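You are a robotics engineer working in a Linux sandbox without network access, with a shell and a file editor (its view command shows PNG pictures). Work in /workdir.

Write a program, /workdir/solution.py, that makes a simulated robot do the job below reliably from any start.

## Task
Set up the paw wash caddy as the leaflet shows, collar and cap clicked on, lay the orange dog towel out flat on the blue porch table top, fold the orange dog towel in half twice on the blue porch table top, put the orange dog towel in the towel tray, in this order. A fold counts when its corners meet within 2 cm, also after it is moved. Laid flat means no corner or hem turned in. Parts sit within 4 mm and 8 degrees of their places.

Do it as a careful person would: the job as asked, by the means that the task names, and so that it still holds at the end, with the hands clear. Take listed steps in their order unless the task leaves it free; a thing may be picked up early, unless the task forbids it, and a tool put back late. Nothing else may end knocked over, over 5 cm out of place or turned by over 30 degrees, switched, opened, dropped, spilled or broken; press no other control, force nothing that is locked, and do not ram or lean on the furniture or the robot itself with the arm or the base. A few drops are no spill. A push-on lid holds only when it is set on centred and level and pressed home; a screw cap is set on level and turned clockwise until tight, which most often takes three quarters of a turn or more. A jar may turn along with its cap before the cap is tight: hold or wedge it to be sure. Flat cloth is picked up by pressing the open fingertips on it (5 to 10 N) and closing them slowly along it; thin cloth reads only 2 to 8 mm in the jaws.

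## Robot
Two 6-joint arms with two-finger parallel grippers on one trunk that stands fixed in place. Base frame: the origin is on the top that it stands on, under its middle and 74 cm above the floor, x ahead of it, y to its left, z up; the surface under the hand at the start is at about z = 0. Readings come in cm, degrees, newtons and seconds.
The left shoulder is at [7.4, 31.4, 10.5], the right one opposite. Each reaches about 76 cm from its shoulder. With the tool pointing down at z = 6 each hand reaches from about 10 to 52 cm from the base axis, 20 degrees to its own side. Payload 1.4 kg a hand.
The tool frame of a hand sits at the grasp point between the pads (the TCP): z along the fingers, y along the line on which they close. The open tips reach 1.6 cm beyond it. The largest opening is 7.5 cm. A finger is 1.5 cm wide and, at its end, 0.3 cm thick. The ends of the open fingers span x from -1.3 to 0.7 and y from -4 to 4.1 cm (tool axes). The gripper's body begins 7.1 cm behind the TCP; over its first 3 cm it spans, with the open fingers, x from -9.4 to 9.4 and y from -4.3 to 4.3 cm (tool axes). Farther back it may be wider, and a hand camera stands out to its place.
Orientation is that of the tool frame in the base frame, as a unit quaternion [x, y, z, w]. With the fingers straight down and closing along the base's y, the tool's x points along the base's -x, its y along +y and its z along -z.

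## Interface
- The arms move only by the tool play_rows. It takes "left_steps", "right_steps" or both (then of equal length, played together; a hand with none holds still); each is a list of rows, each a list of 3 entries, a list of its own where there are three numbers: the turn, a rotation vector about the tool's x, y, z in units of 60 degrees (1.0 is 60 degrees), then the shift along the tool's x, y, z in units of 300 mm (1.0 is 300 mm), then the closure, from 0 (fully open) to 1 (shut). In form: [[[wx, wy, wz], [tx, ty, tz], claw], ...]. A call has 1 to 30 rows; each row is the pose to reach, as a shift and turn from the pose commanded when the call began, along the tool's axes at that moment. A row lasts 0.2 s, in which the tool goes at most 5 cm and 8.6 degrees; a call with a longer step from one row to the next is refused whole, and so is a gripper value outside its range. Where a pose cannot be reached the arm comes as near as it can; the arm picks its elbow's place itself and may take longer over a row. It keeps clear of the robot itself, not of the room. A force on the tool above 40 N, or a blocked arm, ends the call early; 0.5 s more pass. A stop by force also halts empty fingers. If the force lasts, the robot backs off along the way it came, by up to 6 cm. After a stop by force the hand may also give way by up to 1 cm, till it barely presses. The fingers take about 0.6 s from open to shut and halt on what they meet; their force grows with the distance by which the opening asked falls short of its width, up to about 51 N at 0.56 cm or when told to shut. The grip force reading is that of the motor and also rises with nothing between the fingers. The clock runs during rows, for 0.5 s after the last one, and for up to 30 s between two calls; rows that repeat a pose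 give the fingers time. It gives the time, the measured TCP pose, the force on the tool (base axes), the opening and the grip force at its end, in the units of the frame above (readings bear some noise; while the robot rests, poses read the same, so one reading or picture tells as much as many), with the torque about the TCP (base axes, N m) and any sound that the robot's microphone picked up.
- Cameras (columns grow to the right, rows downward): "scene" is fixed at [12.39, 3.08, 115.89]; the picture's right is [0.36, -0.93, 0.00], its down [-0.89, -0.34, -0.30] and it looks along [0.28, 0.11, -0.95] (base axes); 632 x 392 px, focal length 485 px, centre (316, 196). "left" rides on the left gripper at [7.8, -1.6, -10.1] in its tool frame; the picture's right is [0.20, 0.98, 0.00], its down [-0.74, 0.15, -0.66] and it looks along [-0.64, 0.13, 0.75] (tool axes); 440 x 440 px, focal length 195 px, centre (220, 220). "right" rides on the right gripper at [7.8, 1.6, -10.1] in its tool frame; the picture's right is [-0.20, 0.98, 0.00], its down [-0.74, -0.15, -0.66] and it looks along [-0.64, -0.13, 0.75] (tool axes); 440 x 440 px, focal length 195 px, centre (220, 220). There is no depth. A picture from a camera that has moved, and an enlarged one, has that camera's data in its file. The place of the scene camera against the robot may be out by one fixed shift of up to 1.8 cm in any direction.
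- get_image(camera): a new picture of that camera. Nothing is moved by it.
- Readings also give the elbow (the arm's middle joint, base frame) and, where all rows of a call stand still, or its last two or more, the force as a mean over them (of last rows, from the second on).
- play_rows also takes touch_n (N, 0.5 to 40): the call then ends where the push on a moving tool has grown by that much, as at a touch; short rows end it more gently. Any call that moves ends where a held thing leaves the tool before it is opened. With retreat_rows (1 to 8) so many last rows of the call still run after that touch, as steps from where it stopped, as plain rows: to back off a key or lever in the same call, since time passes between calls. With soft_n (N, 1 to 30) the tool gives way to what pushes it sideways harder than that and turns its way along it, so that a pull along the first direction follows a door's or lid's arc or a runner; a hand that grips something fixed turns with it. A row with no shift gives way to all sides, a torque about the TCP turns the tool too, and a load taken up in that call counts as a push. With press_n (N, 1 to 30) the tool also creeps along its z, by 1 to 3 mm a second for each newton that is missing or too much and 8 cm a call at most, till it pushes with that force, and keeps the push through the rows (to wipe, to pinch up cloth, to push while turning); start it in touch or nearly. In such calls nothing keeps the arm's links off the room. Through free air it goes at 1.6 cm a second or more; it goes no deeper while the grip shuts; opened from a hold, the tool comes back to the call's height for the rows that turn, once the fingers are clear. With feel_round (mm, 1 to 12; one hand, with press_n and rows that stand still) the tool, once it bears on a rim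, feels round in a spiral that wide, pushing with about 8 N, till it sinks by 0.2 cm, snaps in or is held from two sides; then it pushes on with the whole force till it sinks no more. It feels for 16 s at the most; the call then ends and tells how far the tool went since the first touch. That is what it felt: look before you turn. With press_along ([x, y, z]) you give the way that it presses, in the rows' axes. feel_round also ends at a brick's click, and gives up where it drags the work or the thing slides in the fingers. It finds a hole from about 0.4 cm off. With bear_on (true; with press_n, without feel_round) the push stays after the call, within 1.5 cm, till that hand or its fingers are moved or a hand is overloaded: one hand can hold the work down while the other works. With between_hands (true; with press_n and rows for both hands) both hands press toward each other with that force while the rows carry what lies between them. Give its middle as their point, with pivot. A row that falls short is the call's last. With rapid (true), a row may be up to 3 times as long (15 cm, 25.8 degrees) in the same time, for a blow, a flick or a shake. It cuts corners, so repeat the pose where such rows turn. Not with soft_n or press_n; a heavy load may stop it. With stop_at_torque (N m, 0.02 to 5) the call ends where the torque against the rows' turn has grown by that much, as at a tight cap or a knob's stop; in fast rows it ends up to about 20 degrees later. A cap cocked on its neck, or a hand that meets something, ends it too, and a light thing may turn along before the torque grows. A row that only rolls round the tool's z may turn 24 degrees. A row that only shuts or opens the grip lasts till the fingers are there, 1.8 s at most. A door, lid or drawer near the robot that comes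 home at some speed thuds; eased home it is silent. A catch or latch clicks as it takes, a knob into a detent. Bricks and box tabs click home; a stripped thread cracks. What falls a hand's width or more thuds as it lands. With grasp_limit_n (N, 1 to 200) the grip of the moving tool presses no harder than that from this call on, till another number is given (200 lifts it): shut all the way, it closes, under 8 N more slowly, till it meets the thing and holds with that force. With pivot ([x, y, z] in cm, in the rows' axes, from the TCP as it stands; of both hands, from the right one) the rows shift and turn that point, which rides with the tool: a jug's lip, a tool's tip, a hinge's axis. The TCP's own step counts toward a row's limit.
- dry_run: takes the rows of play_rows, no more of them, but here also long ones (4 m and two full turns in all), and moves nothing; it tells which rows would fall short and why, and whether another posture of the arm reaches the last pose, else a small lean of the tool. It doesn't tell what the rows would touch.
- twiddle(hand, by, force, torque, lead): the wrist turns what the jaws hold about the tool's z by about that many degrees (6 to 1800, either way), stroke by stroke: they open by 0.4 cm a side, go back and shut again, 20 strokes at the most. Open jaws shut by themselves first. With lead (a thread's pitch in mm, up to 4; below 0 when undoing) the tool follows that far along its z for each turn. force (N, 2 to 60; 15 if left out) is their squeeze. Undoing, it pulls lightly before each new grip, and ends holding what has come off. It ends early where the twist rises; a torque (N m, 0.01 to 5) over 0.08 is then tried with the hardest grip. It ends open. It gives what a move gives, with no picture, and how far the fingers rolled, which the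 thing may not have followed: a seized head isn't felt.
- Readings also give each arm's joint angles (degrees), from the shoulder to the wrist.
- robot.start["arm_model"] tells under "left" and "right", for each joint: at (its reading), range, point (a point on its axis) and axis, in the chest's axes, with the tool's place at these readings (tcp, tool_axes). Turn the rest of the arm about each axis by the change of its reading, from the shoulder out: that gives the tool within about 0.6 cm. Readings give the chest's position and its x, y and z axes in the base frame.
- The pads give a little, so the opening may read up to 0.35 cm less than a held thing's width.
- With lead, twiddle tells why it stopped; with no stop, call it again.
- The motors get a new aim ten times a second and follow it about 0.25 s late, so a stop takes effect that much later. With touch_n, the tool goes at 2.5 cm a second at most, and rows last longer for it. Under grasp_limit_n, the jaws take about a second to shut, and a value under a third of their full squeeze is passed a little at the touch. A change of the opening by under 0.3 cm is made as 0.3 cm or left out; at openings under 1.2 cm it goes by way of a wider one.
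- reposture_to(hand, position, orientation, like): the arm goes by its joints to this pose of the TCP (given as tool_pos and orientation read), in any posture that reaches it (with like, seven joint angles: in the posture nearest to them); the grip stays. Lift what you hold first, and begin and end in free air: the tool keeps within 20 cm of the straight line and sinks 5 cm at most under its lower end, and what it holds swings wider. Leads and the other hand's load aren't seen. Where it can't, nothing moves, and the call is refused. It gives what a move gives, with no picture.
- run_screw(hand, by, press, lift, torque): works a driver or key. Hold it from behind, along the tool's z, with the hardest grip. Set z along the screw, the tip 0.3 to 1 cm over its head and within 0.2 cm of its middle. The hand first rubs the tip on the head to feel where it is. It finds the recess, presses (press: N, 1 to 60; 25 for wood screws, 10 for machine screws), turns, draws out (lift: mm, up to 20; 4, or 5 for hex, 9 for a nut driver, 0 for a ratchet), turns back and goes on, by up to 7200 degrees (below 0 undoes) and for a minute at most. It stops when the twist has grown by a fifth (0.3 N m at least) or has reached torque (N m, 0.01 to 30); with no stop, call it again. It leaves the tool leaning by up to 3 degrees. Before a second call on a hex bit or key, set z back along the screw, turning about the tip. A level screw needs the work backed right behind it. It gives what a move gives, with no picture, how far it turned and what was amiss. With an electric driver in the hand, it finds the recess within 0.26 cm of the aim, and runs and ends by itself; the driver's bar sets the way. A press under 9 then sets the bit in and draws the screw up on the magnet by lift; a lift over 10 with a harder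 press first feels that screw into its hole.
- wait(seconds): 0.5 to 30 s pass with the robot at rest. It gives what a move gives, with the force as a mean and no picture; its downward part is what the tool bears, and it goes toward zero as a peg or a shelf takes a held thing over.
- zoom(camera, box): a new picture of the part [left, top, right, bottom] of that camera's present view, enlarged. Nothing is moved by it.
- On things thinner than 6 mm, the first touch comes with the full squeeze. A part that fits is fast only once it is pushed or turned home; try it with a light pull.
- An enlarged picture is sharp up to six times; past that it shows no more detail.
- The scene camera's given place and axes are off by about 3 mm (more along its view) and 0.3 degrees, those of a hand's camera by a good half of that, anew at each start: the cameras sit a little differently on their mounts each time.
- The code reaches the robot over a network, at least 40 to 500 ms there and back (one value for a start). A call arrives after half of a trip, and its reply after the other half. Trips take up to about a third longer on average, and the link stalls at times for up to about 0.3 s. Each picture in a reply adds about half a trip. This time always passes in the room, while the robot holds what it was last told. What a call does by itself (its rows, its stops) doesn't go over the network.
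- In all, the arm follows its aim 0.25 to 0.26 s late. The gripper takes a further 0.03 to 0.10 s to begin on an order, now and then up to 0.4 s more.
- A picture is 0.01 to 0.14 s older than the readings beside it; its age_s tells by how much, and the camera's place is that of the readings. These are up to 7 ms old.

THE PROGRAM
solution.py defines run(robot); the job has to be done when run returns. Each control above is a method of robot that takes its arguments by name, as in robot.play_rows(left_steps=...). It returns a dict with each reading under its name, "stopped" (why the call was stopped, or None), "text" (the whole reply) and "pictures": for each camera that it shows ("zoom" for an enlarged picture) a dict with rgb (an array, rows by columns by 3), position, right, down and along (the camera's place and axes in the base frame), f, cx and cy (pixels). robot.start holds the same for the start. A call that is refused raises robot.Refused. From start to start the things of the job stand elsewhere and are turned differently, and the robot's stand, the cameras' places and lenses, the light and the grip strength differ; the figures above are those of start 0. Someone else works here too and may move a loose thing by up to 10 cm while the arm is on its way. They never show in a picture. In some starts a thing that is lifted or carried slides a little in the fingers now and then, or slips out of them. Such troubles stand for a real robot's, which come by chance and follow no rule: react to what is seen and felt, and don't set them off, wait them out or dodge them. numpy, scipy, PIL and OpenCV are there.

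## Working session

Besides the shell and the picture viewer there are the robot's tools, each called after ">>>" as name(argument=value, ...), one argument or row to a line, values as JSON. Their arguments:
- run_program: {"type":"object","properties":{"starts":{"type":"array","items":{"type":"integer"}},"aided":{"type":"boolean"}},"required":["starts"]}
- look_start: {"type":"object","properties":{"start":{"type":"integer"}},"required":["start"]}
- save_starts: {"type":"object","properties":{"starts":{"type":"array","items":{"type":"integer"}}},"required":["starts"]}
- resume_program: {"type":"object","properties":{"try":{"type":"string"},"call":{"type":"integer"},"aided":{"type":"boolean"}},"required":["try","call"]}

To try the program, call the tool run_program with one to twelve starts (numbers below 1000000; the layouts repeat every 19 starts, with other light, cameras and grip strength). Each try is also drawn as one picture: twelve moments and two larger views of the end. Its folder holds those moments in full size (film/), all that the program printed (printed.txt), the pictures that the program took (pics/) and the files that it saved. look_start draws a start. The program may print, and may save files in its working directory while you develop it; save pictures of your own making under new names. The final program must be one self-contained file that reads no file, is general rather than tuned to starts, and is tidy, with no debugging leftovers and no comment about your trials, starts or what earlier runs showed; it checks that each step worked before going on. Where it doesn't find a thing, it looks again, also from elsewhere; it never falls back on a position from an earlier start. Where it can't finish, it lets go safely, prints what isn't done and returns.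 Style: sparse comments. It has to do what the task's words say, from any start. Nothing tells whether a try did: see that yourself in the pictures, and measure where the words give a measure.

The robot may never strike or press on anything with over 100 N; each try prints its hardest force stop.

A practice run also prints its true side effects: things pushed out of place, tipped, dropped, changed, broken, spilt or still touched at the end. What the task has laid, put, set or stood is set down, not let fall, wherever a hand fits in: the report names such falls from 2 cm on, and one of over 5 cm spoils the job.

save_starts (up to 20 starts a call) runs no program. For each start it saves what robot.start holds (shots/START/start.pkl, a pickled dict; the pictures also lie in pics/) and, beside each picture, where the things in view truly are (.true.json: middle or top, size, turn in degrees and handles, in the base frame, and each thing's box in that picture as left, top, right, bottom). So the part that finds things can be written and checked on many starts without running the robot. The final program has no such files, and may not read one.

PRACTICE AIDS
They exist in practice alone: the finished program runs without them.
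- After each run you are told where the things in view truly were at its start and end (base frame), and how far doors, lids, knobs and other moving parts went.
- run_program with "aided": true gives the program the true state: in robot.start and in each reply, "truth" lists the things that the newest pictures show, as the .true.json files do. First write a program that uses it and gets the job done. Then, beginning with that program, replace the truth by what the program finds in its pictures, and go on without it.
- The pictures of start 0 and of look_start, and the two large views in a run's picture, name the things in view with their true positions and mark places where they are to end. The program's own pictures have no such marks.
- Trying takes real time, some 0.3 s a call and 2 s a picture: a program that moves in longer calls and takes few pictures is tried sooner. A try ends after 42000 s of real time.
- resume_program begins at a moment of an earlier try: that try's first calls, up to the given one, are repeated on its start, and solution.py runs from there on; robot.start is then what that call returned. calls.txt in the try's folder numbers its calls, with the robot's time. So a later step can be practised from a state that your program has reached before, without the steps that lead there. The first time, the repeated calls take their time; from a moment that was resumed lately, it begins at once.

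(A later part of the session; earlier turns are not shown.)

```bash
cd /workdir && cat src/m_job.py src/e_parts.py
```

```text
class Worker(Body):
    """Looking and getting about among the things on the table."""

    def __init__(self, robot):
        super().__init__(robot)
        self.cameras = {name: View.of(pic) for name, pic in robot.start['pictures'].items()}
        self.survey = Survey(self, self.cameras['scene'].T)
        self.posts = {'unknown': PARTS_BLANKET, 'towel': (42, -10, 24, 7.5), 'mast': (0, 0, 6, 150)}
        self.tables = {}
        self.load = {arm: NOTHING for arm in self.arms}
        self.filled = []
        self.marks = {'caddy': Caddy(self.filled), 'tray': Tray()}
        self.index = {}

    def place(self, name):
        return flat_pose(self.survey.places[self.index[name]])

    @property
    def caddy(self):
        return self.place('caddy')

    def look(self, arm=None, at=None, pad=0.0):
        """A picture of a hand's camera or the scene camera, enlarged on the points `at` if given."""
        name = 'scene' if arm is None else arm.side
        T = self.survey.scene() if arm is None else arm.camera()
        whole = self.cameras[name].at(T)
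        if at is not None:
            at = np.atleast_2d(at)
            uv = whole.project(at)
            size = np.array(whole.rgb.shape[1::-1])
            rim = 3 + pad * whole.f / np.linalg.norm(at - whole.eye, axis=1).min()
            lo, hi = np.clip(uv.min(0) - rim, 0, size), np.clip(uv.max(0) + rim, 0, size)
            half = size * np.clip(((hi - lo) / size).max(), 1 / 6, 1) / 2
            if half[0] < 0.45 * size[0]:
                mid = np.clip((lo + hi) / 2, half, size - half)
                box = np.rint(np.r_[mid - half, mid + half]).astype(int).tolist()
                return View.of(self.call('zoom', camera=name, box=box)['pictures']['zoom']).at(T)
        return View.of(self.call('get_image', camera=name)['pictures'][name]).at(T)

    def hand(self, arm, q=None, opening=None, loaded=True):
        centres, radii = hand_balls(arm, arm.opening if opening is None else opening)
        if loaded:
            centres, radii = join((centres, radii), self.load[arm])
        return apply(arm.pose(q), centres), radii

    def robot_balls(self):
        return join(*[part for arm in self.arms for part in (self.hand(arm), arm.links())])

    def blockers(self):
        return self.robot_balls()

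    def evidence(self, arm=None, at=None, pad=0.0):
        name = 'scene' if arm is None else arm.side
        balls = join(*[b for a in self.arms for b in (self.hand(a, loaded=a is not arm), a.links())])
        if name not in self.tables:
            self.tables[name] = table_tone(self.look(arm), balls)
        return Evidence(self.look(arm, at, pad), self.tables[name], balls)

    def clear(self, arm, path, opening=None, ignore=()):
        """The least distance of the hand and its load from the things about and from its own shoulder."""
        centres, radii = join(hand_balls(arm, arm.opening if opening is None else opening), self.load[arm])
        posts = np.vstack([post for name, post in self.posts.items() if name not in ignore]
                          + [(*arm.base[:2], 0, 15)])
        least = 20.0
        for q in path:
            posts[-1, 2] = np.interp(q[2], [124, 131], [6.5, 9])
            c = apply(arm.pose(q), centres)
            near = posts[np.hypot(*(posts[:, :2] - c[:, :2].mean(0)).T) < posts[:, 2] + 22]
            if len(near):
                out = np.hypot(c[:, None, 0] - near[:, 0], c[:, None, 1] - near[:, 1]) - near[:, 2]
                up = c[:, None, 2] - near[:, 3]
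                d = np.hypot(np.maximum(out, 0), np.maximum(up, 0)) + np.minimum(np.maximum(out, up), 0)
                least = min(least, (d.min(1) - radii).min())
        return least

    def ground_room(self, arm, q):
        centres, radii = self.hand(arm, q, loaded=False)
        return (centres[:, 2] - radii).min()

    def upward(self, arm, q, height):
        """Joint angles over the same spot at this height, leaning out as far as that needs."""
        T = arm.pose(q)
        axis = np.cross(toward(arm.bearing(T[:3, 3])), UP)
        for lean in range(0, 70, 4):
            high = arm.ik(frame([T[0, 3], T[1, 3], max(height, T[2, 3])], turn(axis * np.radians(lean)) @ T[:3, :3]), q)
            if high is not None:
                return high
        return q

    def travel(self, arm, goal, claw=None, speed=4.0, ignore=()):
        """Goes to these joint angles, over the things on the table."""
        if goal is None:
            raise Failed(f'a place is out of reach of the {arm.side} hand')
        if not arm.synced:
            self.sync(arm)
        need = min(2.0, self.clear(arm, [arm.q], None, ignore) - 0.2, self.clear(arm, [goal], None, ignore) - 0.2)
        floor = min(3.0, *[self.hand(arm, q)[0][:, 2].min() - 0.3 for q in (arm.q, goal)])
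        best = (-99, None)
        for height in (None, 12, 15, 18, 21, 24, 28):
            stops = [goal] if height is None else [self.upward(arm, arm.q, height), self.upward(arm, goal, height), goal]
            path = self.split(arm, stops, 2.5)
            low = min(self.hand(arm, q)[0][:, 2].min() for q in path)
            room = min(self.clear(arm, path, None, ignore), need + low - floor)
            best = max(best, (room, stops), key=lambda b: b[0])
            if room >= need:
                break
        dbg('travel', arm.side, arm.pose(goal)[:3, 3], 'height', height, 'room', round(best[0], 1), round(need, 1))  #DBG
        stops = best[1]
        stops[-1] = self.lead(arm, stops)[-1]
        rows = self.split(arm, stops, speed)
        reply = self.play({arm: rows}, None if claw is None else {arm: claw})
        if reply['stopped']:
            if 'left the tool' not in reply['stopped']:
                reached = np.argmin(np.abs(rows - arm.q).max(1))
                self.play({arm: self.split(arm, rows[:max(1, reached - 1)][::-1][:8], speed)})
            raise Failed(f"the {arm.side} hand was stopped on its way: {reply['stopped']}")

    def park(self, arms, region):
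        """Folds the arms back to where they hide the least of these points from the scene camera."""
        view = self.cameras['scene'].at(self.survey.scene())
        for arm in arms:
            options = []
            for swing in (0, 25, 50, 75, 100):
                for radius in (17, 24):
                    q = arm.ik(hand_pose(arm.base + radius * toward(arm.out * swing) + 22 * UP, arm.out * swing, 32))
                    if q is not None:
                        hides = hidden(view, region, join(self.hand(arm, q), arm.links(q))).mean()
                        options.append((hides + 1e-4 * np.abs(q - arm.q).max(), q))
            self.travel(arm, min(options, key=lambda o: o[0])[1])

    def viewpoint(self, arm, spot, targets, yaw, pitch, roll=0, share=0.9):
        """Joint angles near the given hand pose from which the camera sees the targets past the fingers."""
        whole = self.cameras[arm.side]
        tries = sorted((abs(a) + 1.5 * abs(b), a, b) for a in range(-60, 61, 10) for b in range(-24, 41, 8))
        for _, a, b in tries:
            T = hand_pose(spot, yaw + a, pitch + b, roll)
            view = whole.at(T @ arm.lens())
            seen = view.inside(view.project(targets), 25) & ((targets - view.eye) @ view.T[:3, 2] > 3)
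            if seen.mean() < share:
                continue
            q = arm.ik(T, margin=5)
            if q is not None and self.clear(arm, [q]) > 2.5 and (seen & ~hidden(view, targets, self.hand(arm, q))).mean() >= share:
                return q
        return None

    def outline(self, name):
        half = self.marks[name].half
        return apply(self.place(name), sides(half, 0.5, CADDY_TOP)[0][::3])

    def sight_mark(self, name, arm, reach=0.0, turns=(0,)):
        """Fits a landmark in a new picture and adds it to the survey. Tells if it showed."""
        mark, C, here = self.marks[name], self.place(name), self.survey.places[self.index[name]]
        view = self.look(arm, self.outline(name), reach + 1)
        if reach:
            C = flat_pose(search_mark(view, mark, here, reach, here[2] + np.array(turns), mark.half[0] / 30)[0])
        C, H, matched = fit_mark(view, mark, C, self.blockers())
        D = inv(self.place(name)) @ C  #DBG
        dbg('sight', name, arm and arm.side, D[:3, 3], np.degrees(turn_of(D[:3, :3])), round(matched, 2))  #DBG
        dbg_part('mark', view, [(mark, C)])  #DBG
        if matched < 0.6:
            return False
        self.survey.add(self.index[name], arm, None if arm is None else arm.q, view, C, H)
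        self.survey.solve()
        return True

    def find_mark(self, name, arm, around):
        """Finds a landmark with the scene camera, moving this arm aside if need be."""
        for attempt in range(3):
            place, score = search_mark(self.look(), self.marks[name], around, 40, np.arange(-180, 180, 5), 0.5)
            dbg('find', name, place, round(score, 2))  #DBG
            self.index[name] = len(self.survey.places)
            self.survey.places.append(place)
            if score > 0.45 and self.sight_mark(name, None, 1.5, (-3, 0, 3)):
                return
            self.survey.places.pop()
            swing = arm.out * (100 - 40 * attempt)
            self.travel(arm, arm.ik(hand_pose(arm.base + 22 * toward(swing) + 22 * UP, swing, 32)))
        raise Failed(f'the {name} was not found')

    def moved(self, name):
        """Tells if the scene camera shows a landmark in a new place, and notes that place."""
        old, mark = self.index[name], self.marks[name]
        here, view = self.survey.places[old], self.look(None, self.outline(name), 12)
        matched = fit_mark(view, mark, self.place(name), self.blockers())[2]
        dbg('moved?', name, round(matched, 2))  #DBG
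        if matched > 0.55:
            return False
        if name == 'caddy' and len(self.filled) > 3:
            mark = Caddy(HOLES)
        place, score = search_mark(view, mark, here, 12, here[2] + np.arange(-36, 37, 4), mark.half[0] / 20)
        dbg('moved?', name, place - here, round(score, 2))  #DBG
        if score < 0.4 or np.abs((place - here) / [1.0, 1.0, 5]).max() < 1:
            return False
        self.index[name] = len(self.survey.places)
        self.survey.places.append(place)
        if self.sight_mark(name, None, 0.5):
            return True
        self.index[name] = old
        self.survey.places.pop()
        return False

    def calibrate(self, arm, name, spots, share=0.9, least=4):
        """Looks at a landmark from many postures. spots: bearing, radius, height, pitch and roll of the hand."""
        sightings = self.survey.sightings
        for attempt in range(3):
            first = len(sightings)
            for bearing, radius, height, pitch, roll in spots:
                bearing += (0, 5, -5)[attempt]
                spot = arm.base + radius * toward(bearing) + height * UP
                targets = self.outline(name)
                yaw = bearing + 0.5 * wrap(heading(targets.mean(0) - spot + 12 * toward(bearing)) - bearing)
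                q = self.viewpoint(arm, spot, targets, yaw, pitch, roll, share)
                if q is not None:
                    self.travel(arm, q)
                    known = sum(s[0] is arm for s in sightings)
                    self.sight_mark(name, arm, 7 if known < 2 else 3, np.arange(-8, 9, 2) if known < 3 else (0,))
            self.park([arm], self.outline(name))
            last = len(sightings)
            if self.moved(name):
                del sightings[first:last]
                self.survey.solve(3)
            elif sum(s[0] is arm for s in sightings) >= least:
                self.survey.solve(3)
                return
        raise Failed(f'the {arm.side} hand camera did not see the {name} often enough')

    def ready_left(self):
        for arm in self.arms:
            arm.aim = self.upward(arm, arm.q, arm.read[2, 3] + 1.5)
            self.sync(arm)
        self.park(self.arms, PARTS_AREA)
        self.find_mark('caddy', self.left, (45, 20))
        self.calibrate(self.left, 'caddy', LEFT_SPOTS, least=6)

    def ready_right(self):
        self.park(self.arms, grid((22, 58), (-48, 20), 6, 2.0))
        self.find_mark('tray', self.right, (45, -25))
        self.fence_tray()
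        self.calibrate(self.right, 'tray', RIGHT_SPOTS, 0.65)
        self.calibrate(self.right, 'caddy', FAR_SPOTS, 0.7)

    def fence_tray(self):
        ground = apply(self.place('tray'), grid((-12, 12), (-8, 8), 2))
        self.posts['tray'] = np.c_[ground[:, :2], [(2.3, CADDY_TOP)] * len(ground)]


PARTS_BLANKET = [(45, 15, 26, 10.5), (45, 50, 26, 10.5)]
PARTS_AREA = grid((22, 58), (0, 62), 6, 2.0)
LEFT_SPOTS = [(0, 36, 18, 22, 0), (8, 40, 20, 28, 25), (-10, 43, 16, 22, -30), (-35, 36, 16, 12, 0),
              (-45, 25, 16, 8, -35), (0, 21, 17, 10, 30), (5, 28, 24, 35, -20), (45, 24, 16, 8, 0),
              (35, 34, 17, 15, 35), (20, 42, 17, 22, -15), (-20, 42, 20, 30, 10)]
RIGHT_SPOTS = [(0, 22, 19, 12, -20), (0, 32, 22, 22, 15), (5, 42, 22, 30, -10), (-20, 42, 18, 25, 30),
               (-35, 27, 17, 8, 0), (22, 46, 17, 28, -25), (35, 36, 16, 12, 0), (45, 25, 16, 8, 30),
               (20, 30, 27, 35, -30), (25, 38, 12, 10, 20)]
FAR_SPOTS = [(55, 48, 18, 30, 0), (45, 53, 16, 35, -25), (60, 38, 17, 15, 25)]
class Part:
    """A turned part. profile: (radius, height, colour up to the next point), from the foot's rim to the axis."""

    def __init__(self, name, profile, grip, rims=()):
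        self.name, self.grip, self.rims = name, grip, rims
        self.r, self.z = (np.array([p[k] for p in profile], float) for k in (0, 1))
        self.colours = [p[2] for p in profile[:-1]]
        self.radius, self.height = self.r.max(), self.z.max()
        self.normal = unit(np.stack([np.diff(self.z), -np.diff(self.r)], 1))
        self.width = 2 * self.radius_at(grip)
        self.skin = self.spread()

    def radius_at(self, z):
        return np.interp(z, self.z + 1e-4 * np.arange(len(self.z)), self.r, left=0, right=0)

    def balls(self, T):
        """Balls that roughly fill the part at pose T."""
        size = min(self.radius, self.height / 2)
        levels = np.linspace(0.6 * size, self.height - 0.6 * size, int(self.height / size) + 1)
        c, r = [(0, 0, z) for z in levels], [min(size, self.radius_at(z)) for z in levels]
        if self.radius > size:
            c, r = c + list(ring(self.radius - size + 0.2, size, 10)[0]), r + [size] * 10
        return apply(T, c), np.array(r) + 0.15

    def covers(self, T, eye, X, slack=0.0):
        """Which of the points X the part hides from the eye."""
        back = inv(T)
        X, eye = apply(back, X), apply(back, eye)
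        way = unit(eye - X)
        nearest = ((self.height / 2 * UP - X) * way).sum(1)
        t = nearest[:, None] + np.linspace(-1, 1, 50) * (self.height / 2 + self.radius)
        Y = X[:, None] + way[:, None] * t[..., None]
        solid = (Y[..., 2] > -slack) & (Y[..., 2] < self.height + slack)
        reach = self.radius_at(np.clip(Y[..., 2], 0.01, self.height - 0.05)) + slack
        return (solid & (np.hypot(Y[..., 0], Y[..., 1]) < reach) & (t > 0.05)).any(1)

    def outline(self, eye):
        """Points of its edges as seen from `eye` (own axes), with their tangents and outward ways."""
        far, side = np.hypot(eye[0], eye[1]) + 1e-6, np.arctan2(eye[1], eye[0])
        P, tangent, outward = [], [], []
        normals = np.vstack([[0, -1], self.normal])
        for k, (r, z) in enumerate(zip(self.r[:-1], self.z[:-1])):
            a, b = normals[k], normals[k + 1]
            p, n = ring(r, z, int(20 + 16 * r))
            face = [((n * m[0] + m[1] * UP) * (eye - p)).sum(1) > 0 for m in (a, b)]
            if a[0] * b[1] - a[1] * b[0] > 1e-3:
                on = face[0] != face[1]
                mid = unit(a + b)
                P, tangent, outward = P + [p[on]], tangent + [np.cross(UP, n[on])], outward + [n[on] * mid[0] + mid[1] * UP]
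            length = np.hypot(self.r[k + 1] - r, self.z[k + 1] - z)
            cos = (r - b[1] * (eye[2] - z) / b[0]) / far if b[0] > 0.05 else 2
            if abs(cos) < 1 and length > 0.4:
                t = (np.arange(int(length / 0.25)) + 0.5)[:, None] / int(length / 0.25)
                for angle in side + np.arccos(cos) * vec(1, -1):
                    n = toward(np.degrees(angle))
                    lo, hi = n * r + z * UP, n * self.r[k + 1] + self.z[k + 1] * UP
                    P, tangent = P + [lo + t * (hi - lo)], tangent + [np.tile(unit(hi - lo), (len(t), 1))]
                    outward = outward + [np.tile(n * b[0] + b[1] * UP, (len(t), 1))]
        P, tangent, outward = np.vstack(P), np.vstack(tangent), np.vstack(outward)
        seen = ~self.covers(np.eye(4), eye, P + 0.06 * outward)
        P, tangent, outward = P[seen], tangent[seen], outward[seen]
        for r, z in self.rims:
            p, n = ring(r, z, int(20 + 16 * r))
            on = ((eye - p) * n).sum(1) > (0 if r < self.radius_at(z - 0.02) - 0.05 else 0.3 * far)
            on &= eye[2] > z + 1 or r > self.radius_at(z - 0.02) - 0.05
            P, tangent, outward = np.vstack([P, p[on]]), np.vstack([tangent, np.cross(UP, n[on])]), np.vstack([outward, n[on]])
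        return P, tangent, outward

    def spread(self):
        """Points spread over its surface, with normals, areas and colours."""
        out = []
        for k, colour in enumerate(self.colours):
            length = np.hypot(self.r[k + 1] - self.r[k], self.z[k + 1] - self.z[k])
            rows = int(length / 1.3) + 1
            for t in (np.arange(rows) + 0.5) / rows if colour else ():
                r, z = (v[k] + t * (v[k + 1] - v[k]) for v in (self.r, self.z))
                for p, n in zip(*ring(r, z, 10)):
                    out.append((p, n * self.normal[k, 0] + self.normal[k, 1] * UP, r * length / rows, colour))
        return [np.array(column) for column in zip(*out)]


PARTS = {part.name: part for part in (
    Part('washer', [(2.8, 0, 'teal'), (2.8, 6.8, None), (2.63, 6.85, 'teal'), (2.63, 8.2, 'teal'),
                    (2.33, 8.2, None), (0, 8.2, None)], 5.6, [(2.33, 8.2)]),
    Part('liner', [(2.2, 0, 'lime'), (2.2, 8.9, 'lime'), (1.8, 8.9, None), (0, 8.9, None)], 8.3),
    Part('collar', [(3.0, 0, 'white'), (3.0, 2.5, 'white'), (2.8, 2.7, 'white'), (1.7, 2.7, None),
                    (0, 2.7, None)], 2.05, [(1.7, 2.7)]),
    Part('soap', [(1.9, 0, 'amber'), (1.9, 2.7, 'label'), (1.9, 6.7, 'amber'), (1.9, 8.05, 'amber'),
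                  (1.75, 8.2, 'amber'), (1.4, 8.2, 'white'), (1.4, 9.85, 'white'), (1.27, 10, 'white'),
                  (0, 10, None)], 6.6),
    Part('brush', [(1.6, 0, 'bristle'), (1.6, 1.8, 'wood'), (1.6, 3.1, 'wood'), (0.85, 4.0, 'wood'),
                   (1.2, 5.2, 'wood'), (1.2, 6.6, 'wood'), (0.9, 7, 'wood'), (0, 7, None)], 5.8),
    Part('balm', [(1.3, 0, 'pink'), (1.3, 2.5, 'label'), (1.3, 4.8, 'pink'), (1.3, 5.7, 'pink'), (1.18, 5.8, None),
                  (0.97, 5.8, 'wax'), (0.97, 7.3, 'wax'), (0.8, 7.5, 'wax'), (0, 7.5, None)], 4.9),
    Part('cap', [(1.3, 0, 'pink'), (1.3, 1.95, 'pink'), (1.17, 2.1, 'pink'), (0, 2.1, None)], 2.0))}


def tones(rgb, blur=0.8):
    """Two logarithmic colour ratios and the brightness."""
    L = np.log(blurred(rgb, blur) + 12)
    return np.dstack([L[..., 0] - L[..., 1], L[..., 2] - L[..., 1], L.mean(2)])


def fit_part(view, part, T, spread, mask, slack=0.6, squash=0.0):
    """Fits a part's edges from its rough pose T. spread: how far it may shift along its own axes (cm), tilt
    about its grip point (degrees) and be squashed along its y (percent). mask tests for hidden points.
    Gives the pose, the share of edge that matched and the squash."""
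    x, prior = np.zeros(6), np.diag(1 / np.maximum(spread, 1e-3) ** 2)
    img, centre = tones(view.rgb, 1.0) * np.float32([1, 1, 0.3]), upright(part.grip * UP)

    def moved(x):
        return T @ centre @ twist(x * DEG6 * [1, 1, 1, 1, 1, 0]) @ inv(centre)

    def shaped(x):
        return moved(x) @ np.diag([1, 1 - (squash + x[5]) / 100, 1, 1])

    def residual(x):
        return ((view.project(apply(shaped(x), P)) - found) * n).sum(1) / max(0.5, 0.2 * pixels)

    for reach in (slack, 0.5 * slack, 0.2, 0.12):
        now = shaped(x)
        P, tangent, outward = part.outline(apply(np.linalg.inv(now), view.eye))
        W = apply(now, P)
        keep = view.inside(view.project(W), 4) & ~mask(view, W)
        if keep.sum() < 12:
            return T, 0.0, squash
        P, W, R = P[keep], W[keep], now[:3, :3]
        u, n = edge_normals(view, W, tangent[keep] @ R.T, outward[keep] @ R.T)
        pixels = reach * view.f / np.linalg.norm(W.mean(0) - view.eye)
        found, power = search_edges(img, u, n, max(2.0, pixels), lambda a, b: np.linalg.norm(a - b, axis=2))
        x, _ = fit_steps(residual, x, np.clip(power / 0.1, 0, 1) / 6, prior)
    return moved(x), ((np.abs(residual(x)) < 2.5) & (power > 0.04)).mean(), squash + x[5]
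```

```bash
cd /workdir && cat src/n_fit.py
```

```text
# For each part: what it goes on, the height of its foot there, and the height at which it enters.
SEATS = {'washer': (None, CADDY_FLOOR, CADDY_TOP), 'liner': ('washer', 0.3, 8.2), 'collar': ('washer', 6.85, 8.2),
         'soap': (None, CADDY_FLOOR, CADDY_TOP), 'brush': (None, CADDY_FLOOR, CADDY_TOP),
         'balm': (None, CADDY_FLOOR, CADDY_TOP), 'cap': ('balm', 5.8, 7.5)}
LIDS = ('collar', 'cap')
SQUEEZE = {'liner': 11, 'cap': 30}
# Parts go in aslant, from a little behind their seats, so that their lowest edge finds the way.
LEAN = {'collar': 8.0, 'cap': 16.0}
BEHIND = {'collar': 0.3, 'cap': 0.35}
SCAN_SPOTS = [(-35, 23, 19, 14), (0, 21, 19, 14), (40, 23, 19, 14), (25, 34, 19, 20), (-20, 34, 19, 20)]


class Fitter(Worker):
    """Puts the caddy's parts together with the left hand."""

    def __init__(self, robot):
        super().__init__(robot)
        self.places = {}
        self.held = None
        self.squash = 0.0
        self.done = []

    def note(self, name, T):
        part = PARTS[name]
        self.places[name] = T
        self.posts[name] = (T[0, 3], T[1, 3], part.radius, T[2, 3] + part.height)
        if self.lies(name):
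            self.posts[name] = [(*c[:2], part.radius, 2 * part.radius) for c in part.balls(T)[0]]

    def lies(self, name):
        return self.places[name][2, 2] < 0.5

    def forget(self, name):
        self.places.pop(name, None)
        self.posts.pop(name, None)

    def blockers(self):
        return join(self.robot_balls(), *[PARTS[name].balls(T) for name, T in self.places.items()])

    def loose(self):
        return [name for name in PARTS if name not in self.filled and not (self.held and self.held[0] == name)]

    def hold(self, name, grip):
        self.held = name and (name, grip)
        self.load[self.left] = PARTS[name].balls(grip) if name else NOTHING

    def mask(self, *but):
        """A test for points hidden by the robot, the caddy or parts other than these."""
        balls = join(*[b for arm in self.arms for b in (self.hand(arm, loaded=False), arm.links())])
        others = {name: T for name, T in self.places.items() if name not in but}
        if self.held and self.held[0] not in but:
            others[self.held[0]] = self.left.pose() @ self.held[1]

        def test(view, X):
            out = hidden(view, X, balls)
            for name, T in others.items():
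                if np.linalg.norm(T[:2, 3] - X[:, :2].mean(0)) < 25:
                    out |= PARTS[name].covers(T, view.eye, X, 0.15)
            way = view.eye - X
            at = apply(inv(self.caddy), X + way * ((CADDY_TOP - X[:, 2]) / way[:, 2])[:, None])
            return out | (X[:, 2] < CADDY_TOP + 0.1) & (np.abs(at[:, :2]).max(1) < CADDY_SIDE / 2 + 0.3)
        return test

    @staticmethod
    def ends(name, T):
        return apply(T, [(0, 0, 0), (0, 0, PARTS[name].height)])

    def overview(self):
        return [self.evidence(None, grid((20, 58), (y - 19, y + 19), 19, 5.0), 2) for y in (14, 48)]

    def scan(self, upset=False):
        """Finds every loose part, with the scene camera and the left hand's camera. After an upset some may lie."""
        arm = self.left
        for attempt in range(3):
            self.posts['unknown'] = PARTS_BLANKET
            views = []
            for bearing, radius, height, pitch in SCAN_SPOTS:
                bearing += (0, 14, -14)[attempt]
                self.travel(arm, arm.ik(hand_pose(arm.base + radius * toward(bearing) + height * UP, bearing, pitch)))
                views.append(self.evidence(arm))
            self.park([arm], PARTS_AREA)
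            views += self.overview()
            for name in self.filled:
                for e in views:
                    e.explain(PARTS[name], self.places[name])
            spots = grid((14, 62), (-12, 72), 0.6)
            spots = spots[np.abs(apply(inv(self.caddy), spots)[:, :2]).max(1) > CADDY_SIDE / 2 + 0.5]
            missing = []
            for name in self.loose():
                self.forget(name)
                spot, score = search_standing(views, PARTS[name], spots)
                T = upright(spot)
                dbg('scan', name, spot, round(score, 2))  #DBG
                if upset or attempt:
                    fallen, rival = search_lying(views, PARTS[name], spots)
                    dbg('scan lying', name, fallen[:3, 3], heading(fallen[:3, 2]), round(rival, 2))  #DBG
                    if rival > score + 0.05 and name not in LIDS:
                        T, score = fallen, rival
                if score < 0.55 - 0.08 * attempt:
                    missing.append(name)
                    continue
                self.note(name, T)
                for e in views:
                    e.explain(PARTS[name], self.places[name])
            self.posts['towel'] = carve(views, 'towel', (20, 64), (-26, 30), 8)
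            self.fence_caddy()
            if not missing:
                del self.posts['unknown']
                return
        raise Failed('not found: ' + ', '.join(missing))

    def fence_caddy(self):
        self.posts['caddy'] = np.c_[apply(self.caddy, grid((-6, 6), (-6, 6), 2))[:, :2], [(1.8, CADDY_TOP)] * 49]
        for name in self.filled:
            self.note(name, upright(self.seat(name)[0]))

    def undisturbed(self):
        """Tells if no loose part is seen to be missing from its place."""
        views = self.overview() + [self.evidence(self.left)]
        for name in self.loose():
            own = [copy.copy(e) for e in views]
            for e in own:
                e.free = e.free.copy()
                for other, T in self.places.items():
                    if other != name:
                        e.explain(PARTS[other], T)
            T = self.places[name]
            score, seen = rate_all(own, PARTS[name], T[:3, :3], T[:3, 3] + grid((-0.6, 0.6), (-0.6, 0.6), 0.6))
            if seen.min() > 0.5 and score.max() < 0.2:
                dbg('gone', name, score.max(), seen.min())  #DBG
                return False
        return True

    def seat(self, name):
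        """Where a part's foot is to end, and the height at which it enters."""
        base, depth, rim = SEATS[name]
        if base is None:
            return apply(self.caddy, HOLES[name][:2] + (depth,)), rim
        return apply(self.places[base], depth * UP), self.places[base][2, 3] + rim

    @staticmethod
    def span(name):
        return min(OPEN, 2 * PARTS[name].radius + 1.8)

    @staticmethod
    def stance(foot, yaw, lean=0.0):
        """The pose of a part that faces along yaw, with its foot swung ahead by lean."""
        return frame(foot, turn([0, 0, np.radians(yaw)]) @ turn([0, -np.radians(lean), 0]))

    @staticmethod
    def grip_pose(name, pitch):
        """The hand's pose in the axes of the part; the pads' lowest corners come to lie by its axis."""
        part, t = PARTS[name], np.radians(pitch)
        back = 0.8 * (1.6 * np.sin(t) - 0.5 * np.cos(t))
        return hand_pose(vec(-back, 0, part.grip), 0, pitch)

    def grasps(self, name, foot, grip, lift, ignore, lean=0, margin=6):
        """Ways for the hand to hold a part that stands at `foot`, best first: (rating, yaw)."""
        arm, out = self.left, []
        others = join(NOTHING, *[PARTS[other].balls(T) for other, T in self.places.items() if other not in ignore])
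        for swing in range(-100, 101, 10):
            yaw = arm.bearing(foot) + swing
            q = arm.ik(self.stance(foot, yaw) @ grip, margin=margin * (3 if lean > 0 else 1))
            high = None if q is None else arm.ik(self.stance(foot + lift * UP, yaw, lean) @ grip, q, margin=margin - 1)
            if high is not None:
                path = [q, (q + high) / 2, high]
                room = self.clear(arm, path, self.span(name), ignore + ['towel'])
                room = min(room, self.clear(arm, path, self.span(name), ignore) + 1.0)
                hides = hidden(self.cameras['left'].at(arm.camera(q)), foot + PARTS[name].skin[0], others).mean()
                out.append((min(room, 1.5) - 3 * max(0, 0.5 - room) - 0.006 * abs(swing) - 1.5 * hides, yaw))
        return sorted(out, reverse=True)

    def ways_in(self, name, grip, margin=6):
        foot, rim = self.seat(name)
        base = [SEATS[name][0], 'liner'] if SEATS[name][0] else []
        return self.grasps(name, foot, grip, rim - foot[2] + 2.0, [name] + base, LEAN.get(name, -11.0), margin)

    def plan(self, name):
        """The pitch and heading of the hand for taking a part, so that it can also set it in."""
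        options = []
        for pitch in range(20, 49, 4):
            take = self.grasps(name, self.places[name][:3, 3], self.grip_pose(name, pitch), 5, [name])
            put = take and self.ways_in(name, self.grip_pose(name, pitch - 2))
            if put:
                options.append((take[0][0] + put[0][0] - 0.02 * pitch, pitch, take[0][1]))
        if not options:
            raise Failed(f'the {name} is out of reach')
        dbg('plan', name, np.array(max(options)))  #DBG
        return max(options)[1:]

    def sight_part(self, name, reach=0.0):
        """Looks at a part on the table with the hand's camera. Notes its pose and tells if it is there."""
        part, T = PARTS[name], self.places[name]
        e = self.evidence(self.left, self.ends(name, T), part.radius + 1 + reach)
        for other, place in self.places.items():
            if other != name and np.linalg.norm(place[:2, 3] - e.view.eye[:2]) < np.linalg.norm(T[:2, 3] - e.view.eye[:2]):
                e.explain(PARTS[other], place)
        near = self.ends(name, T).mean(0) * [1, 1, 0] + grid((-reach, reach), (-reach, reach), 0.3)
        if reach and self.lies(name):
            T = search_lying([e], part, near, heading(T[:3, 2]) + vec(-15, 0, 15))[0]
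        elif reach:
            T = upright(search_standing([e], part, near)[0])
        spread = (0.05, 1, 1, 8, 0, 0) if self.lies(name) else (1, 1, 0.05, 0, 0, 0)
        T, matched, _ = fit_part(e.view, part, T, spread, self.mask(name))
        score = rate_all([e], part, T[:3, :3], T[None, :3, 3])[0][0]
        dbg('see', name, T[:3, 3] - self.places[name][:3, 3], round(matched, 2), round(score, 2))  #DBG
        dbg_part('see_' + name, e.view, [(part, T)])  #DBG
        if matched < (0.3 if score > 0.55 else 0.45) or score < (0.25 if reach else 0.05):
            return False
        self.note(name, T)
        return True

    def holds(self):
        return bool(self.held) and self.left.claw > 0.9 and self.left.opening > PARTS[self.held[0]].width - 1.0

    def sight_held(self):
        """Fits the held part anew, as it may have slid or swung in the fingers."""
        arm, (name, grip) = self.left, self.held
        part, T = PARTS[name], arm.pose() @ grip
        if not self.holds():
            raise Failed(f'the {name} slipped out of the fingers')
        e = self.evidence(arm, self.ends(name, T), part.radius + 2)
        centre, guesses = apply(T, part.grip * UP), []
        slides = grid((-1.5, 1.5), (-2.4, 2.4), 0.3)[:, [0, 2, 1]]
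        for swing in range(-42, 43, 3):
            R = T[:3, :3] @ turn([0, np.radians(swing), 0])
            spots = centre + (slides - part.grip * UP) @ R.T
            score = rate_all([e], part, R, spots)[0] - 0.01 * np.linalg.norm(slides, axis=1) - 0.001 * abs(swing)
            guesses.append((score.max(), frame(spots[score.argmax()], R)))
        mask, slid = self.mask(name), max(guesses, key=lambda g: g[0])[1]
        fits = [fit_part(e.view, part, G, (play, 0.03, play, 0.3, 3, 0), mask, 0.5, self.squash)
                for G, play in ((T, 0.03), (T, 0.4), (slid, 0.4))]
        now = fits[np.argmax([f[1] for f in fits] - vec(0, 0.06, 0.08))][0]
        D = inv(T) @ now  #DBG
        dbg('held', name, D[:3, 3], tilt(D), np.array([f[1] for f in fits]), 'true', dbg_off(self, name, now))  #DBG
        dbg_part('held_' + name, e.view, [(part, now)])  #DBG
        self.hold(name, inv(arm.pose()) @ now)

    def sight_end(self, name):
        """Looks at one end of a lying part; of the cups, only that tells which end is the open one."""
        arm, part, T = self.left, PARTS[name], self.places[name]
        options = []
        for end, swing, height in itertools.product((0, 1), (0, 30, -30, 55, -55), (10, 15, 20)):
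            centre, out = self.ends(name, T)[end], (2 * end - 1) * T[:3, 2]
            q = arm.ik(hand_pose(centre + height * UP + 0.6 * (height - 13) * out, heading(-out) + swing, 25), margin=5)
            if q is not None and self.clear(arm, [q], OPEN) > 1.5:
                options.append((unit(arm.camera(q)[:3, 3] - centre) @ out - 0.01 * height, end, q))
        if not options:
            raise Failed(f'the {name} lies out of sight')
        _, end, q = max(options, key=lambda o: o[0])
        self.travel(arm, q, 0)
        if not self.sight_part(name, 1.5):
            raise Failed(f'the {name} was moved')
        T = self.places[name]
        view = self.look(arm, self.ends(name, T)[end], part.radius + 1)
        rim, within = (sample(tones(view.rgb)[..., 2], view.project(apply(T, ring(k * part.radius, end * part.height)[0])))
                       for k in (0.89, 0.5))
        dbg('end', end, np.median(rim - within), np.std(within), np.std(rim)); dbg_part('end', view, [(part, T)])  #DBG
        if name in ('washer', 'liner') and (np.median(rim - within) > 0.15) != end:
            self.note(name, lying(self.ends(name, T).mean(0), heading(-T[:3, 2]), part))

    def pick_up(self, name):
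        """Takes a lying part, if possible with the hand leaning so that it can stand the part up."""
        arm, part = self.left, PARTS[name]
        levels = min(part.grip, part.height - 1.6), part.height / 2, 1.8

        def grasp(level, back, pitch, above):
            T = self.places[name]
            tip = apply(T, level * UP) * [1, 1, 0] + (max(0.4, part.radius - 1.3) + above) * UP
            return tip_pose(tip, hand_pose(tip, heading(T[:3, 2]) + back, pitch)[:3, :3])

        self.sight_end(name)
        options = []
        for way in itertools.product(levels, (0, 180), (0, 10, -10, 20, -30, -34, -26)):
            path = [arm.ik(grasp(*way, above), margin=5) for above in (0, 3)]
            if all(q is not None for q in path):
                room = self.clear(arm, path, self.span(name), [name])
                options.append((min(room, 0.8) + (way[:2] == (levels[0], 0) and way[2] < -20) - 0.005 * len(options), way))
        if not options or max(options)[0] < -0.5:
            raise Failed(f'the {name} lies out of reach')
        way = max(options)[1]
        dbg('lying plan', name, max(options))  #DBG
        self.travel(arm, self.upward(arm, arm.ik(grasp(*way, 3), margin=2), 2 * part.radius + 4.5), 1 - self.span(name) / OPEN)
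        if not self.sight_part(name, 1.0):
            raise Failed(f'the {name} was moved')
        self.move(arm, grasp(*way, 3), grasp(*way, 1), speed=1.5)
        self.arrive(arm, grasp(*way, 0), UP)
        self.close_on(name, self.places[name], (0.06, 0.5, 0.5, 4, 0.7))

    def close_on(self, name, T, spread):
        """Grips a part whose pose is about T, and lifts it."""
        arm, part = self.left, PARTS[name]
        self.grip(arm, 0, 1, grasp_limit_n=SQUEEZE.get(name, 40))
        dbg('grip', arm.opening, part.width, _STATE['reply']['left_gripper_force'])  #DBG
        if abs(arm.opening - part.width) > 0.9:
            raise Failed(f'the fingers missed the {name}')
        view = self.look(arm, self.ends(name, T), part.radius + 1)
        T, matched, self.squash = fit_part(view, part, T, spread + (4 if name in SQUEEZE else 1,), self.mask(name))
        dbg('gripped', T[:3, 3] - self.places[name][:3, 3], tilt(T), round(matched, 2), round(self.squash, 1), dbg_off(self, name, T))  #DBG
        dbg_part('gripped_' + name, view, [(part, T)])  #DBG
        self.hold(name, inv(arm.pose()) @ T)
        self.forget(name)
        self.move(arm, shifted(arm.pose(), 3 * UP), speed=1.5)
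        self.sight_held()

    def take(self, name, wary):
        """Takes a part; one that lies is stood up first."""
        arm, part = self.left, PARTS[name]
        for attempt in range(3):
            if self.lies(name):
                self.pick_up(name)
                self.set_down()
        if self.lies(name):
            raise Failed(f'the {name} could not be stood up')
        pitch, yaw = self.plan(name)

        def grasp(above=0.0):
            return self.stance(self.places[name][:3, 3] * [1, 1, 0] + above * UP, yaw) @ self.grip_pose(name, pitch)

        above = min(5.0, part.height - part.grip + 3.2)
        self.travel(arm, arm.ik(grasp(above), margin=2), 1 - self.span(name) / OPEN)
        if not self.sight_part(name, 1.5) or wary and not self.undisturbed():
            raise Failed('a part was moved')
        self.move(arm, grasp(above), grasp(1.0), speed=1.5)
        for attempt in range(3):
            self.arrive(arm, grasp(), UP)
            if not self.sight_part(name) and wary:
                raise Failed(f'the {name} was moved')
            off = apply(inv(grasp()), arm.pose()[:3, 3])
            dbg('at grasp', off, gap(arm.pose(), grasp())[1])  #DBG
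            if abs(off[1]) < 0.2 and np.linalg.norm(off) < 0.35:
                break
        self.close_on(name, self.stance(self.places[name][:3, 3], yaw), (0.5, 0.5, 0.06, 0.7, 0.7))

    def aim_at(self, name):
        """One look at the held part and its seat. Gives the seat as the hand's camera has it."""
        arm, base = self.left, SEATS[name][0]
        foot, rim = self.seat(name)
        self.sight_held()
        if base is None:
            view = self.look(arm, self.outline('caddy'), 1)
            fits = [fit_mark(view, self.marks['caddy'], shifted(self.caddy, d), self.blockers(), (0.6, 0.6, 0.3, 0.5, 0.5, 1))
                    for d in [0] + [0.6 * toward(a) for a in (0, 90, 180, 270)]]
            C, _, matched = fits[np.argmax([f[2] for f in fits] + vec(0.08, 0, 0, 0, 0))]
            seen = apply(C, HOLES[name][:2] + (CADDY_TOP,))
            dbg_part('caddy', view, [(self.marks['caddy'], C)])  #DBG
        else:
            view = self.look(arm, self.ends(base, self.places[base]), PARTS[base].radius + 1)
            B, matched, _ = fit_part(view, PARTS[base], self.places[base], (0.5, 0.5, 0.1, 0.3, 0.3, 0), self.mask(base))
            seen = apply(B, SEATS[name][2] * UP)
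            dbg_part('base', view, [(PARTS[base], B)])  #DBG
        dbg('seat', seen - [foot[0], foot[1], rim], round(matched, 2))  #DBG
        if matched < 0.3:
            raise Failed(f'the place for the {name} is not where it was')
        return seen

    def put(self, name):
        arm, part = self.left, PARTS[name]
        foot, rim = self.seat(name)
        mouth, depth = vec(foot[0], foot[1], rim), rim - foot[2]
        ways = self.ways_in(name, inv(self.held[1]), 5) or self.ways_in(name, inv(self.held[1]), 3)
        if not ways:
            self.set_down()
            raise Failed(f'the place for the {name} is out of reach')
        yaw = ways[0][1]
        ahead = toward(yaw)
        lean = LEAN.get(name, -11.0)

        def tool(height, forward=0.0, lean=0.0):
            """The hand's pose for the part's foot at this height over the mouth, its foot swung ahead by lean."""
            return self.stance(mouth + height * UP + forward * ahead, yaw, lean) @ inv(self.held[1])

        def offset():
            off = (arm.pose() @ self.held[1])[:3, 3] - mouth
            return vec(off @ ahead, off @ np.cross(UP, ahead), off[2])

        dip = part.radius * np.sin(np.radians(abs(lean)))
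        start = 1.2 * (name == 'collar') + 0.7 + dip
        self.travel(arm, arm.ik(tool(start + 1.2, -0.15, lean), margin=2))
        mouth = self.aim_at(name)
        self.heard = ''
        for attempt, aside in enumerate((0, 0, 0.12, -0.12)):
            behind, beyond = -BEHIND.get(name, 0.15) - 0.12 * attempt, 0.15 * (attempt + 1)
            for _ in range(4):
                self.arrive(arm, tool(start, behind, lean), UP)
                mouth = self.aim_at(name) + aside * np.cross(UP, ahead)
                dbg('hover', offset(), tilt(arm.pose() @ self.held[1]))  #DBG
                if abs(offset()[0] - behind) < 0.15 and abs(offset()[1]) < 0.1:
                    break
            inside = min(1.5, depth - 0.2)
            for T in (tool(-0.1 if name == 'cap' else dip, behind, lean), tool(-dip - 0.2, beyond, lean),
                      tool(-inside, 0.7 * beyond, 0.3 * lean * (name not in LIDS))):
                self.move(arm, T, speed=0.6)
                dbg('in', offset(), tilt(arm.pose() @ self.held[1]), arm.aim - arm.q)  #DBG
            self.sight_held()
            dbg('entered?', offset(), tilt(arm.pose() @ self.held[1]))  #DBG
            if offset()[2] < -0.55 * inside:
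                break
            self.move(arm, shifted(arm.pose(), (start + 0.5 - offset()[2]) * UP), speed=1.0)
        else:
            raise Failed(f'the {name} does not go in')
        low = -depth - 0.2 + 1.3 * (name == 'liner')
        self.move(arm, tool(max(low, -inside - 1)), tool(low), speed=0.8)
        self.sight_held()
        dbg('in', offset(), tilt(arm.pose() @ self.held[1]), 'want', low)  #DBG
        if offset()[2] > low + 1.3:
            raise Failed(f'the {name} does not go all the way in')
        if name in LIDS:
            self.press(mouth)
            dbg('in', offset(), tilt(arm.pose() @ self.held[1]), 'want', -depth)  #DBG
        self.filled.append(name)
        self.release(upright(foot))
        for attempt in range(3):
            view = self.look(arm, self.ends(name, self.places[name]), part.radius + 1)
            S, matched, _ = fit_part(view, part, self.places[name], (0.4, 0.4, 0.4, 2, 2, 0), self.mask(name))
            dbg('SEATED', name, S[:3, 3] - foot, tilt(S), round(matched, 2), self.heard, dbg_off(self, name, upright(foot)))  #DBG
            dbg_part('seated_' + name, view, [(part, S)])  #DBG
            if matched > 0.25:
                return
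            self.follow(arm, [self.upward(arm, arm.q, arm.pose()[2, 3] + 2)])
        self.filled.remove(name)
        raise Failed(f'the {name} is not seen in its place')

    def press(self, point):
        """Presses straight down at a point, ever harder, till something clicks."""
        arm = self.left
        T, rest, trim = arm.pose(), arm.aim.copy(), 0
        for force in range(4, 41, 4):
            now = arm.pose()
            off = np.r_[(T[:3, 3] - now[:3, 3]) * [1, 1, 0], np.degrees(turn_of(T[:3, :3] @ now[:3, :3].T))]
            trim = trim + 0.5 * np.linalg.solve(arm.jacobian(arm.q, now[:3, 3]), off)
            aim = rest + trim + arm.strain(arm.q, point, -force * UP)
            reply = self.play({arm: self.split(arm, [aim], 1.0)})
            dbg('press', force, arm.pose()[:3, 3] - T[:3, 3], gap(T, arm.pose())[1], arm.force, arm.aim - arm.q, self.heard)  #DBG
            if 'snap' in self.heard or 'click' in self.heard or reply['stopped']:
                break
        self.play({arm: self.split(arm, [arm.q.copy()], 1.5)})
        if 'snap' not in self.heard and 'click' not in self.heard:
            raise Failed(f'the {self.held[0]} did not click on')

    def set_down(self):
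        """Stands the held part on a free spot of the table; if the hand can't, it lays it across its reach."""
        arm, (name, grip) = self.left, self.held
        part, spots = PARTS[name], grid((26, 41), (14, 56), 3)
        posts = np.vstack([post for key, post in self.posts.items() if key != 'unknown'])
        room = (np.hypot(*(spots[:, None, :2] - posts[:, :2]).T).T - posts[:, 2]).min(1)
        options = []
        for k, swing in itertools.product(np.argsort(-room)[:12], range(-105, 106, 15)):
            yaw = arm.bearing(spots[k]) + swing
            for bonus, T in ((5, self.stance(spots[k], yaw)), (-0.1 * abs(abs(swing) - 95), lying(spots[k], yaw, part))):
                path = [arm.ik(shifted(T, z * UP) @ inv(grip), margin=5) for z in (0, 6)]
                if all(q is not None for q in path) and self.ground_room(arm, path[0]) > 0:
                    options.append((bonus + min(3, self.clear(arm, path, self.span(name), ['unknown'])) * 3 + 0.2 * min(room[k], 9)
                                    - 0.005 * abs(swing), T))
        if not options:
            raise Failed(f'there is no room to set the {name} down')
        T = max(options, key=lambda o: o[0])[1]
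        dbg('set down', T[:3, 3], T[:3, 2], max(o[0] for o in options))  #DBG
        self.travel(arm, arm.ik(shifted(T, 4 * UP) @ inv(grip)))
        for z in (1.5, -0.1):
            self.sight_held()
            self.move(arm, shifted(T, z * UP) @ inv(self.held[1]), speed=0.8)
        self.sight_held(); dbg('down', (arm.pose() @ self.held[1])[:3, 2:].T)  #DBG
        self.release(T)

    def release(self, T):
        """Lets go of the held part, whose pose is about T, and lifts the hand off it."""
        arm, (name, grip) = self.left, self.held
        part = PARTS[name]
        self.note(name, frame(np.r_[(arm.pose() @ grip)[:2, 3], T[2, 3]], T[:3, :3]))
        self.grip(arm, self.span(name), 3)
        self.hold(None, None)
        self.move(arm, shifted(arm.pose(), (3 + (part.radius if self.lies(name) else part.height - part.grip)) * UP), speed=1.5)

    def recover(self):
        """Lifts the hand clear and finds out anew where things are."""
        arm = self.left
        if not arm.synced:
            self.sync(arm)
        if not self.holds():
            self.hold(None, None)
            self.grip(arm, min(OPEN, max(arm.opening + 1.5, 4)))
        self.follow(arm, [self.upward(arm, arm.q, h) for h in np.linspace(arm.pose()[2, 3], 19, 8)], 2.0)
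        self.posts['unknown'] = PARTS_BLANKET
        self.park([arm], PARTS_AREA)
        if self.moved('caddy'):
            self.fence_caddy()
        if self.held:
            del self.posts['unknown']
        else:
            self.scan(True)

    def assemble(self):
        self.scan()
        for name in PARTS:
            for attempt in range(7):
                try:
                    if not self.held:
                        self.take(name, attempt == 0)
                    self.put(name)
                    break
                except Failed as why:
                    dbg('FAILED', name, why)  #DBG
                    dbg_img('failed', self.look(self.left).rgb)  #DBG
                    dbg_keep(self, 'failed')  #DBG
                    print(f'Fitting the {name} goes on after this:', why)
                    if name in self.filled:
                        break
                    if attempt == 6:
                        raise
                    self.recover()
```

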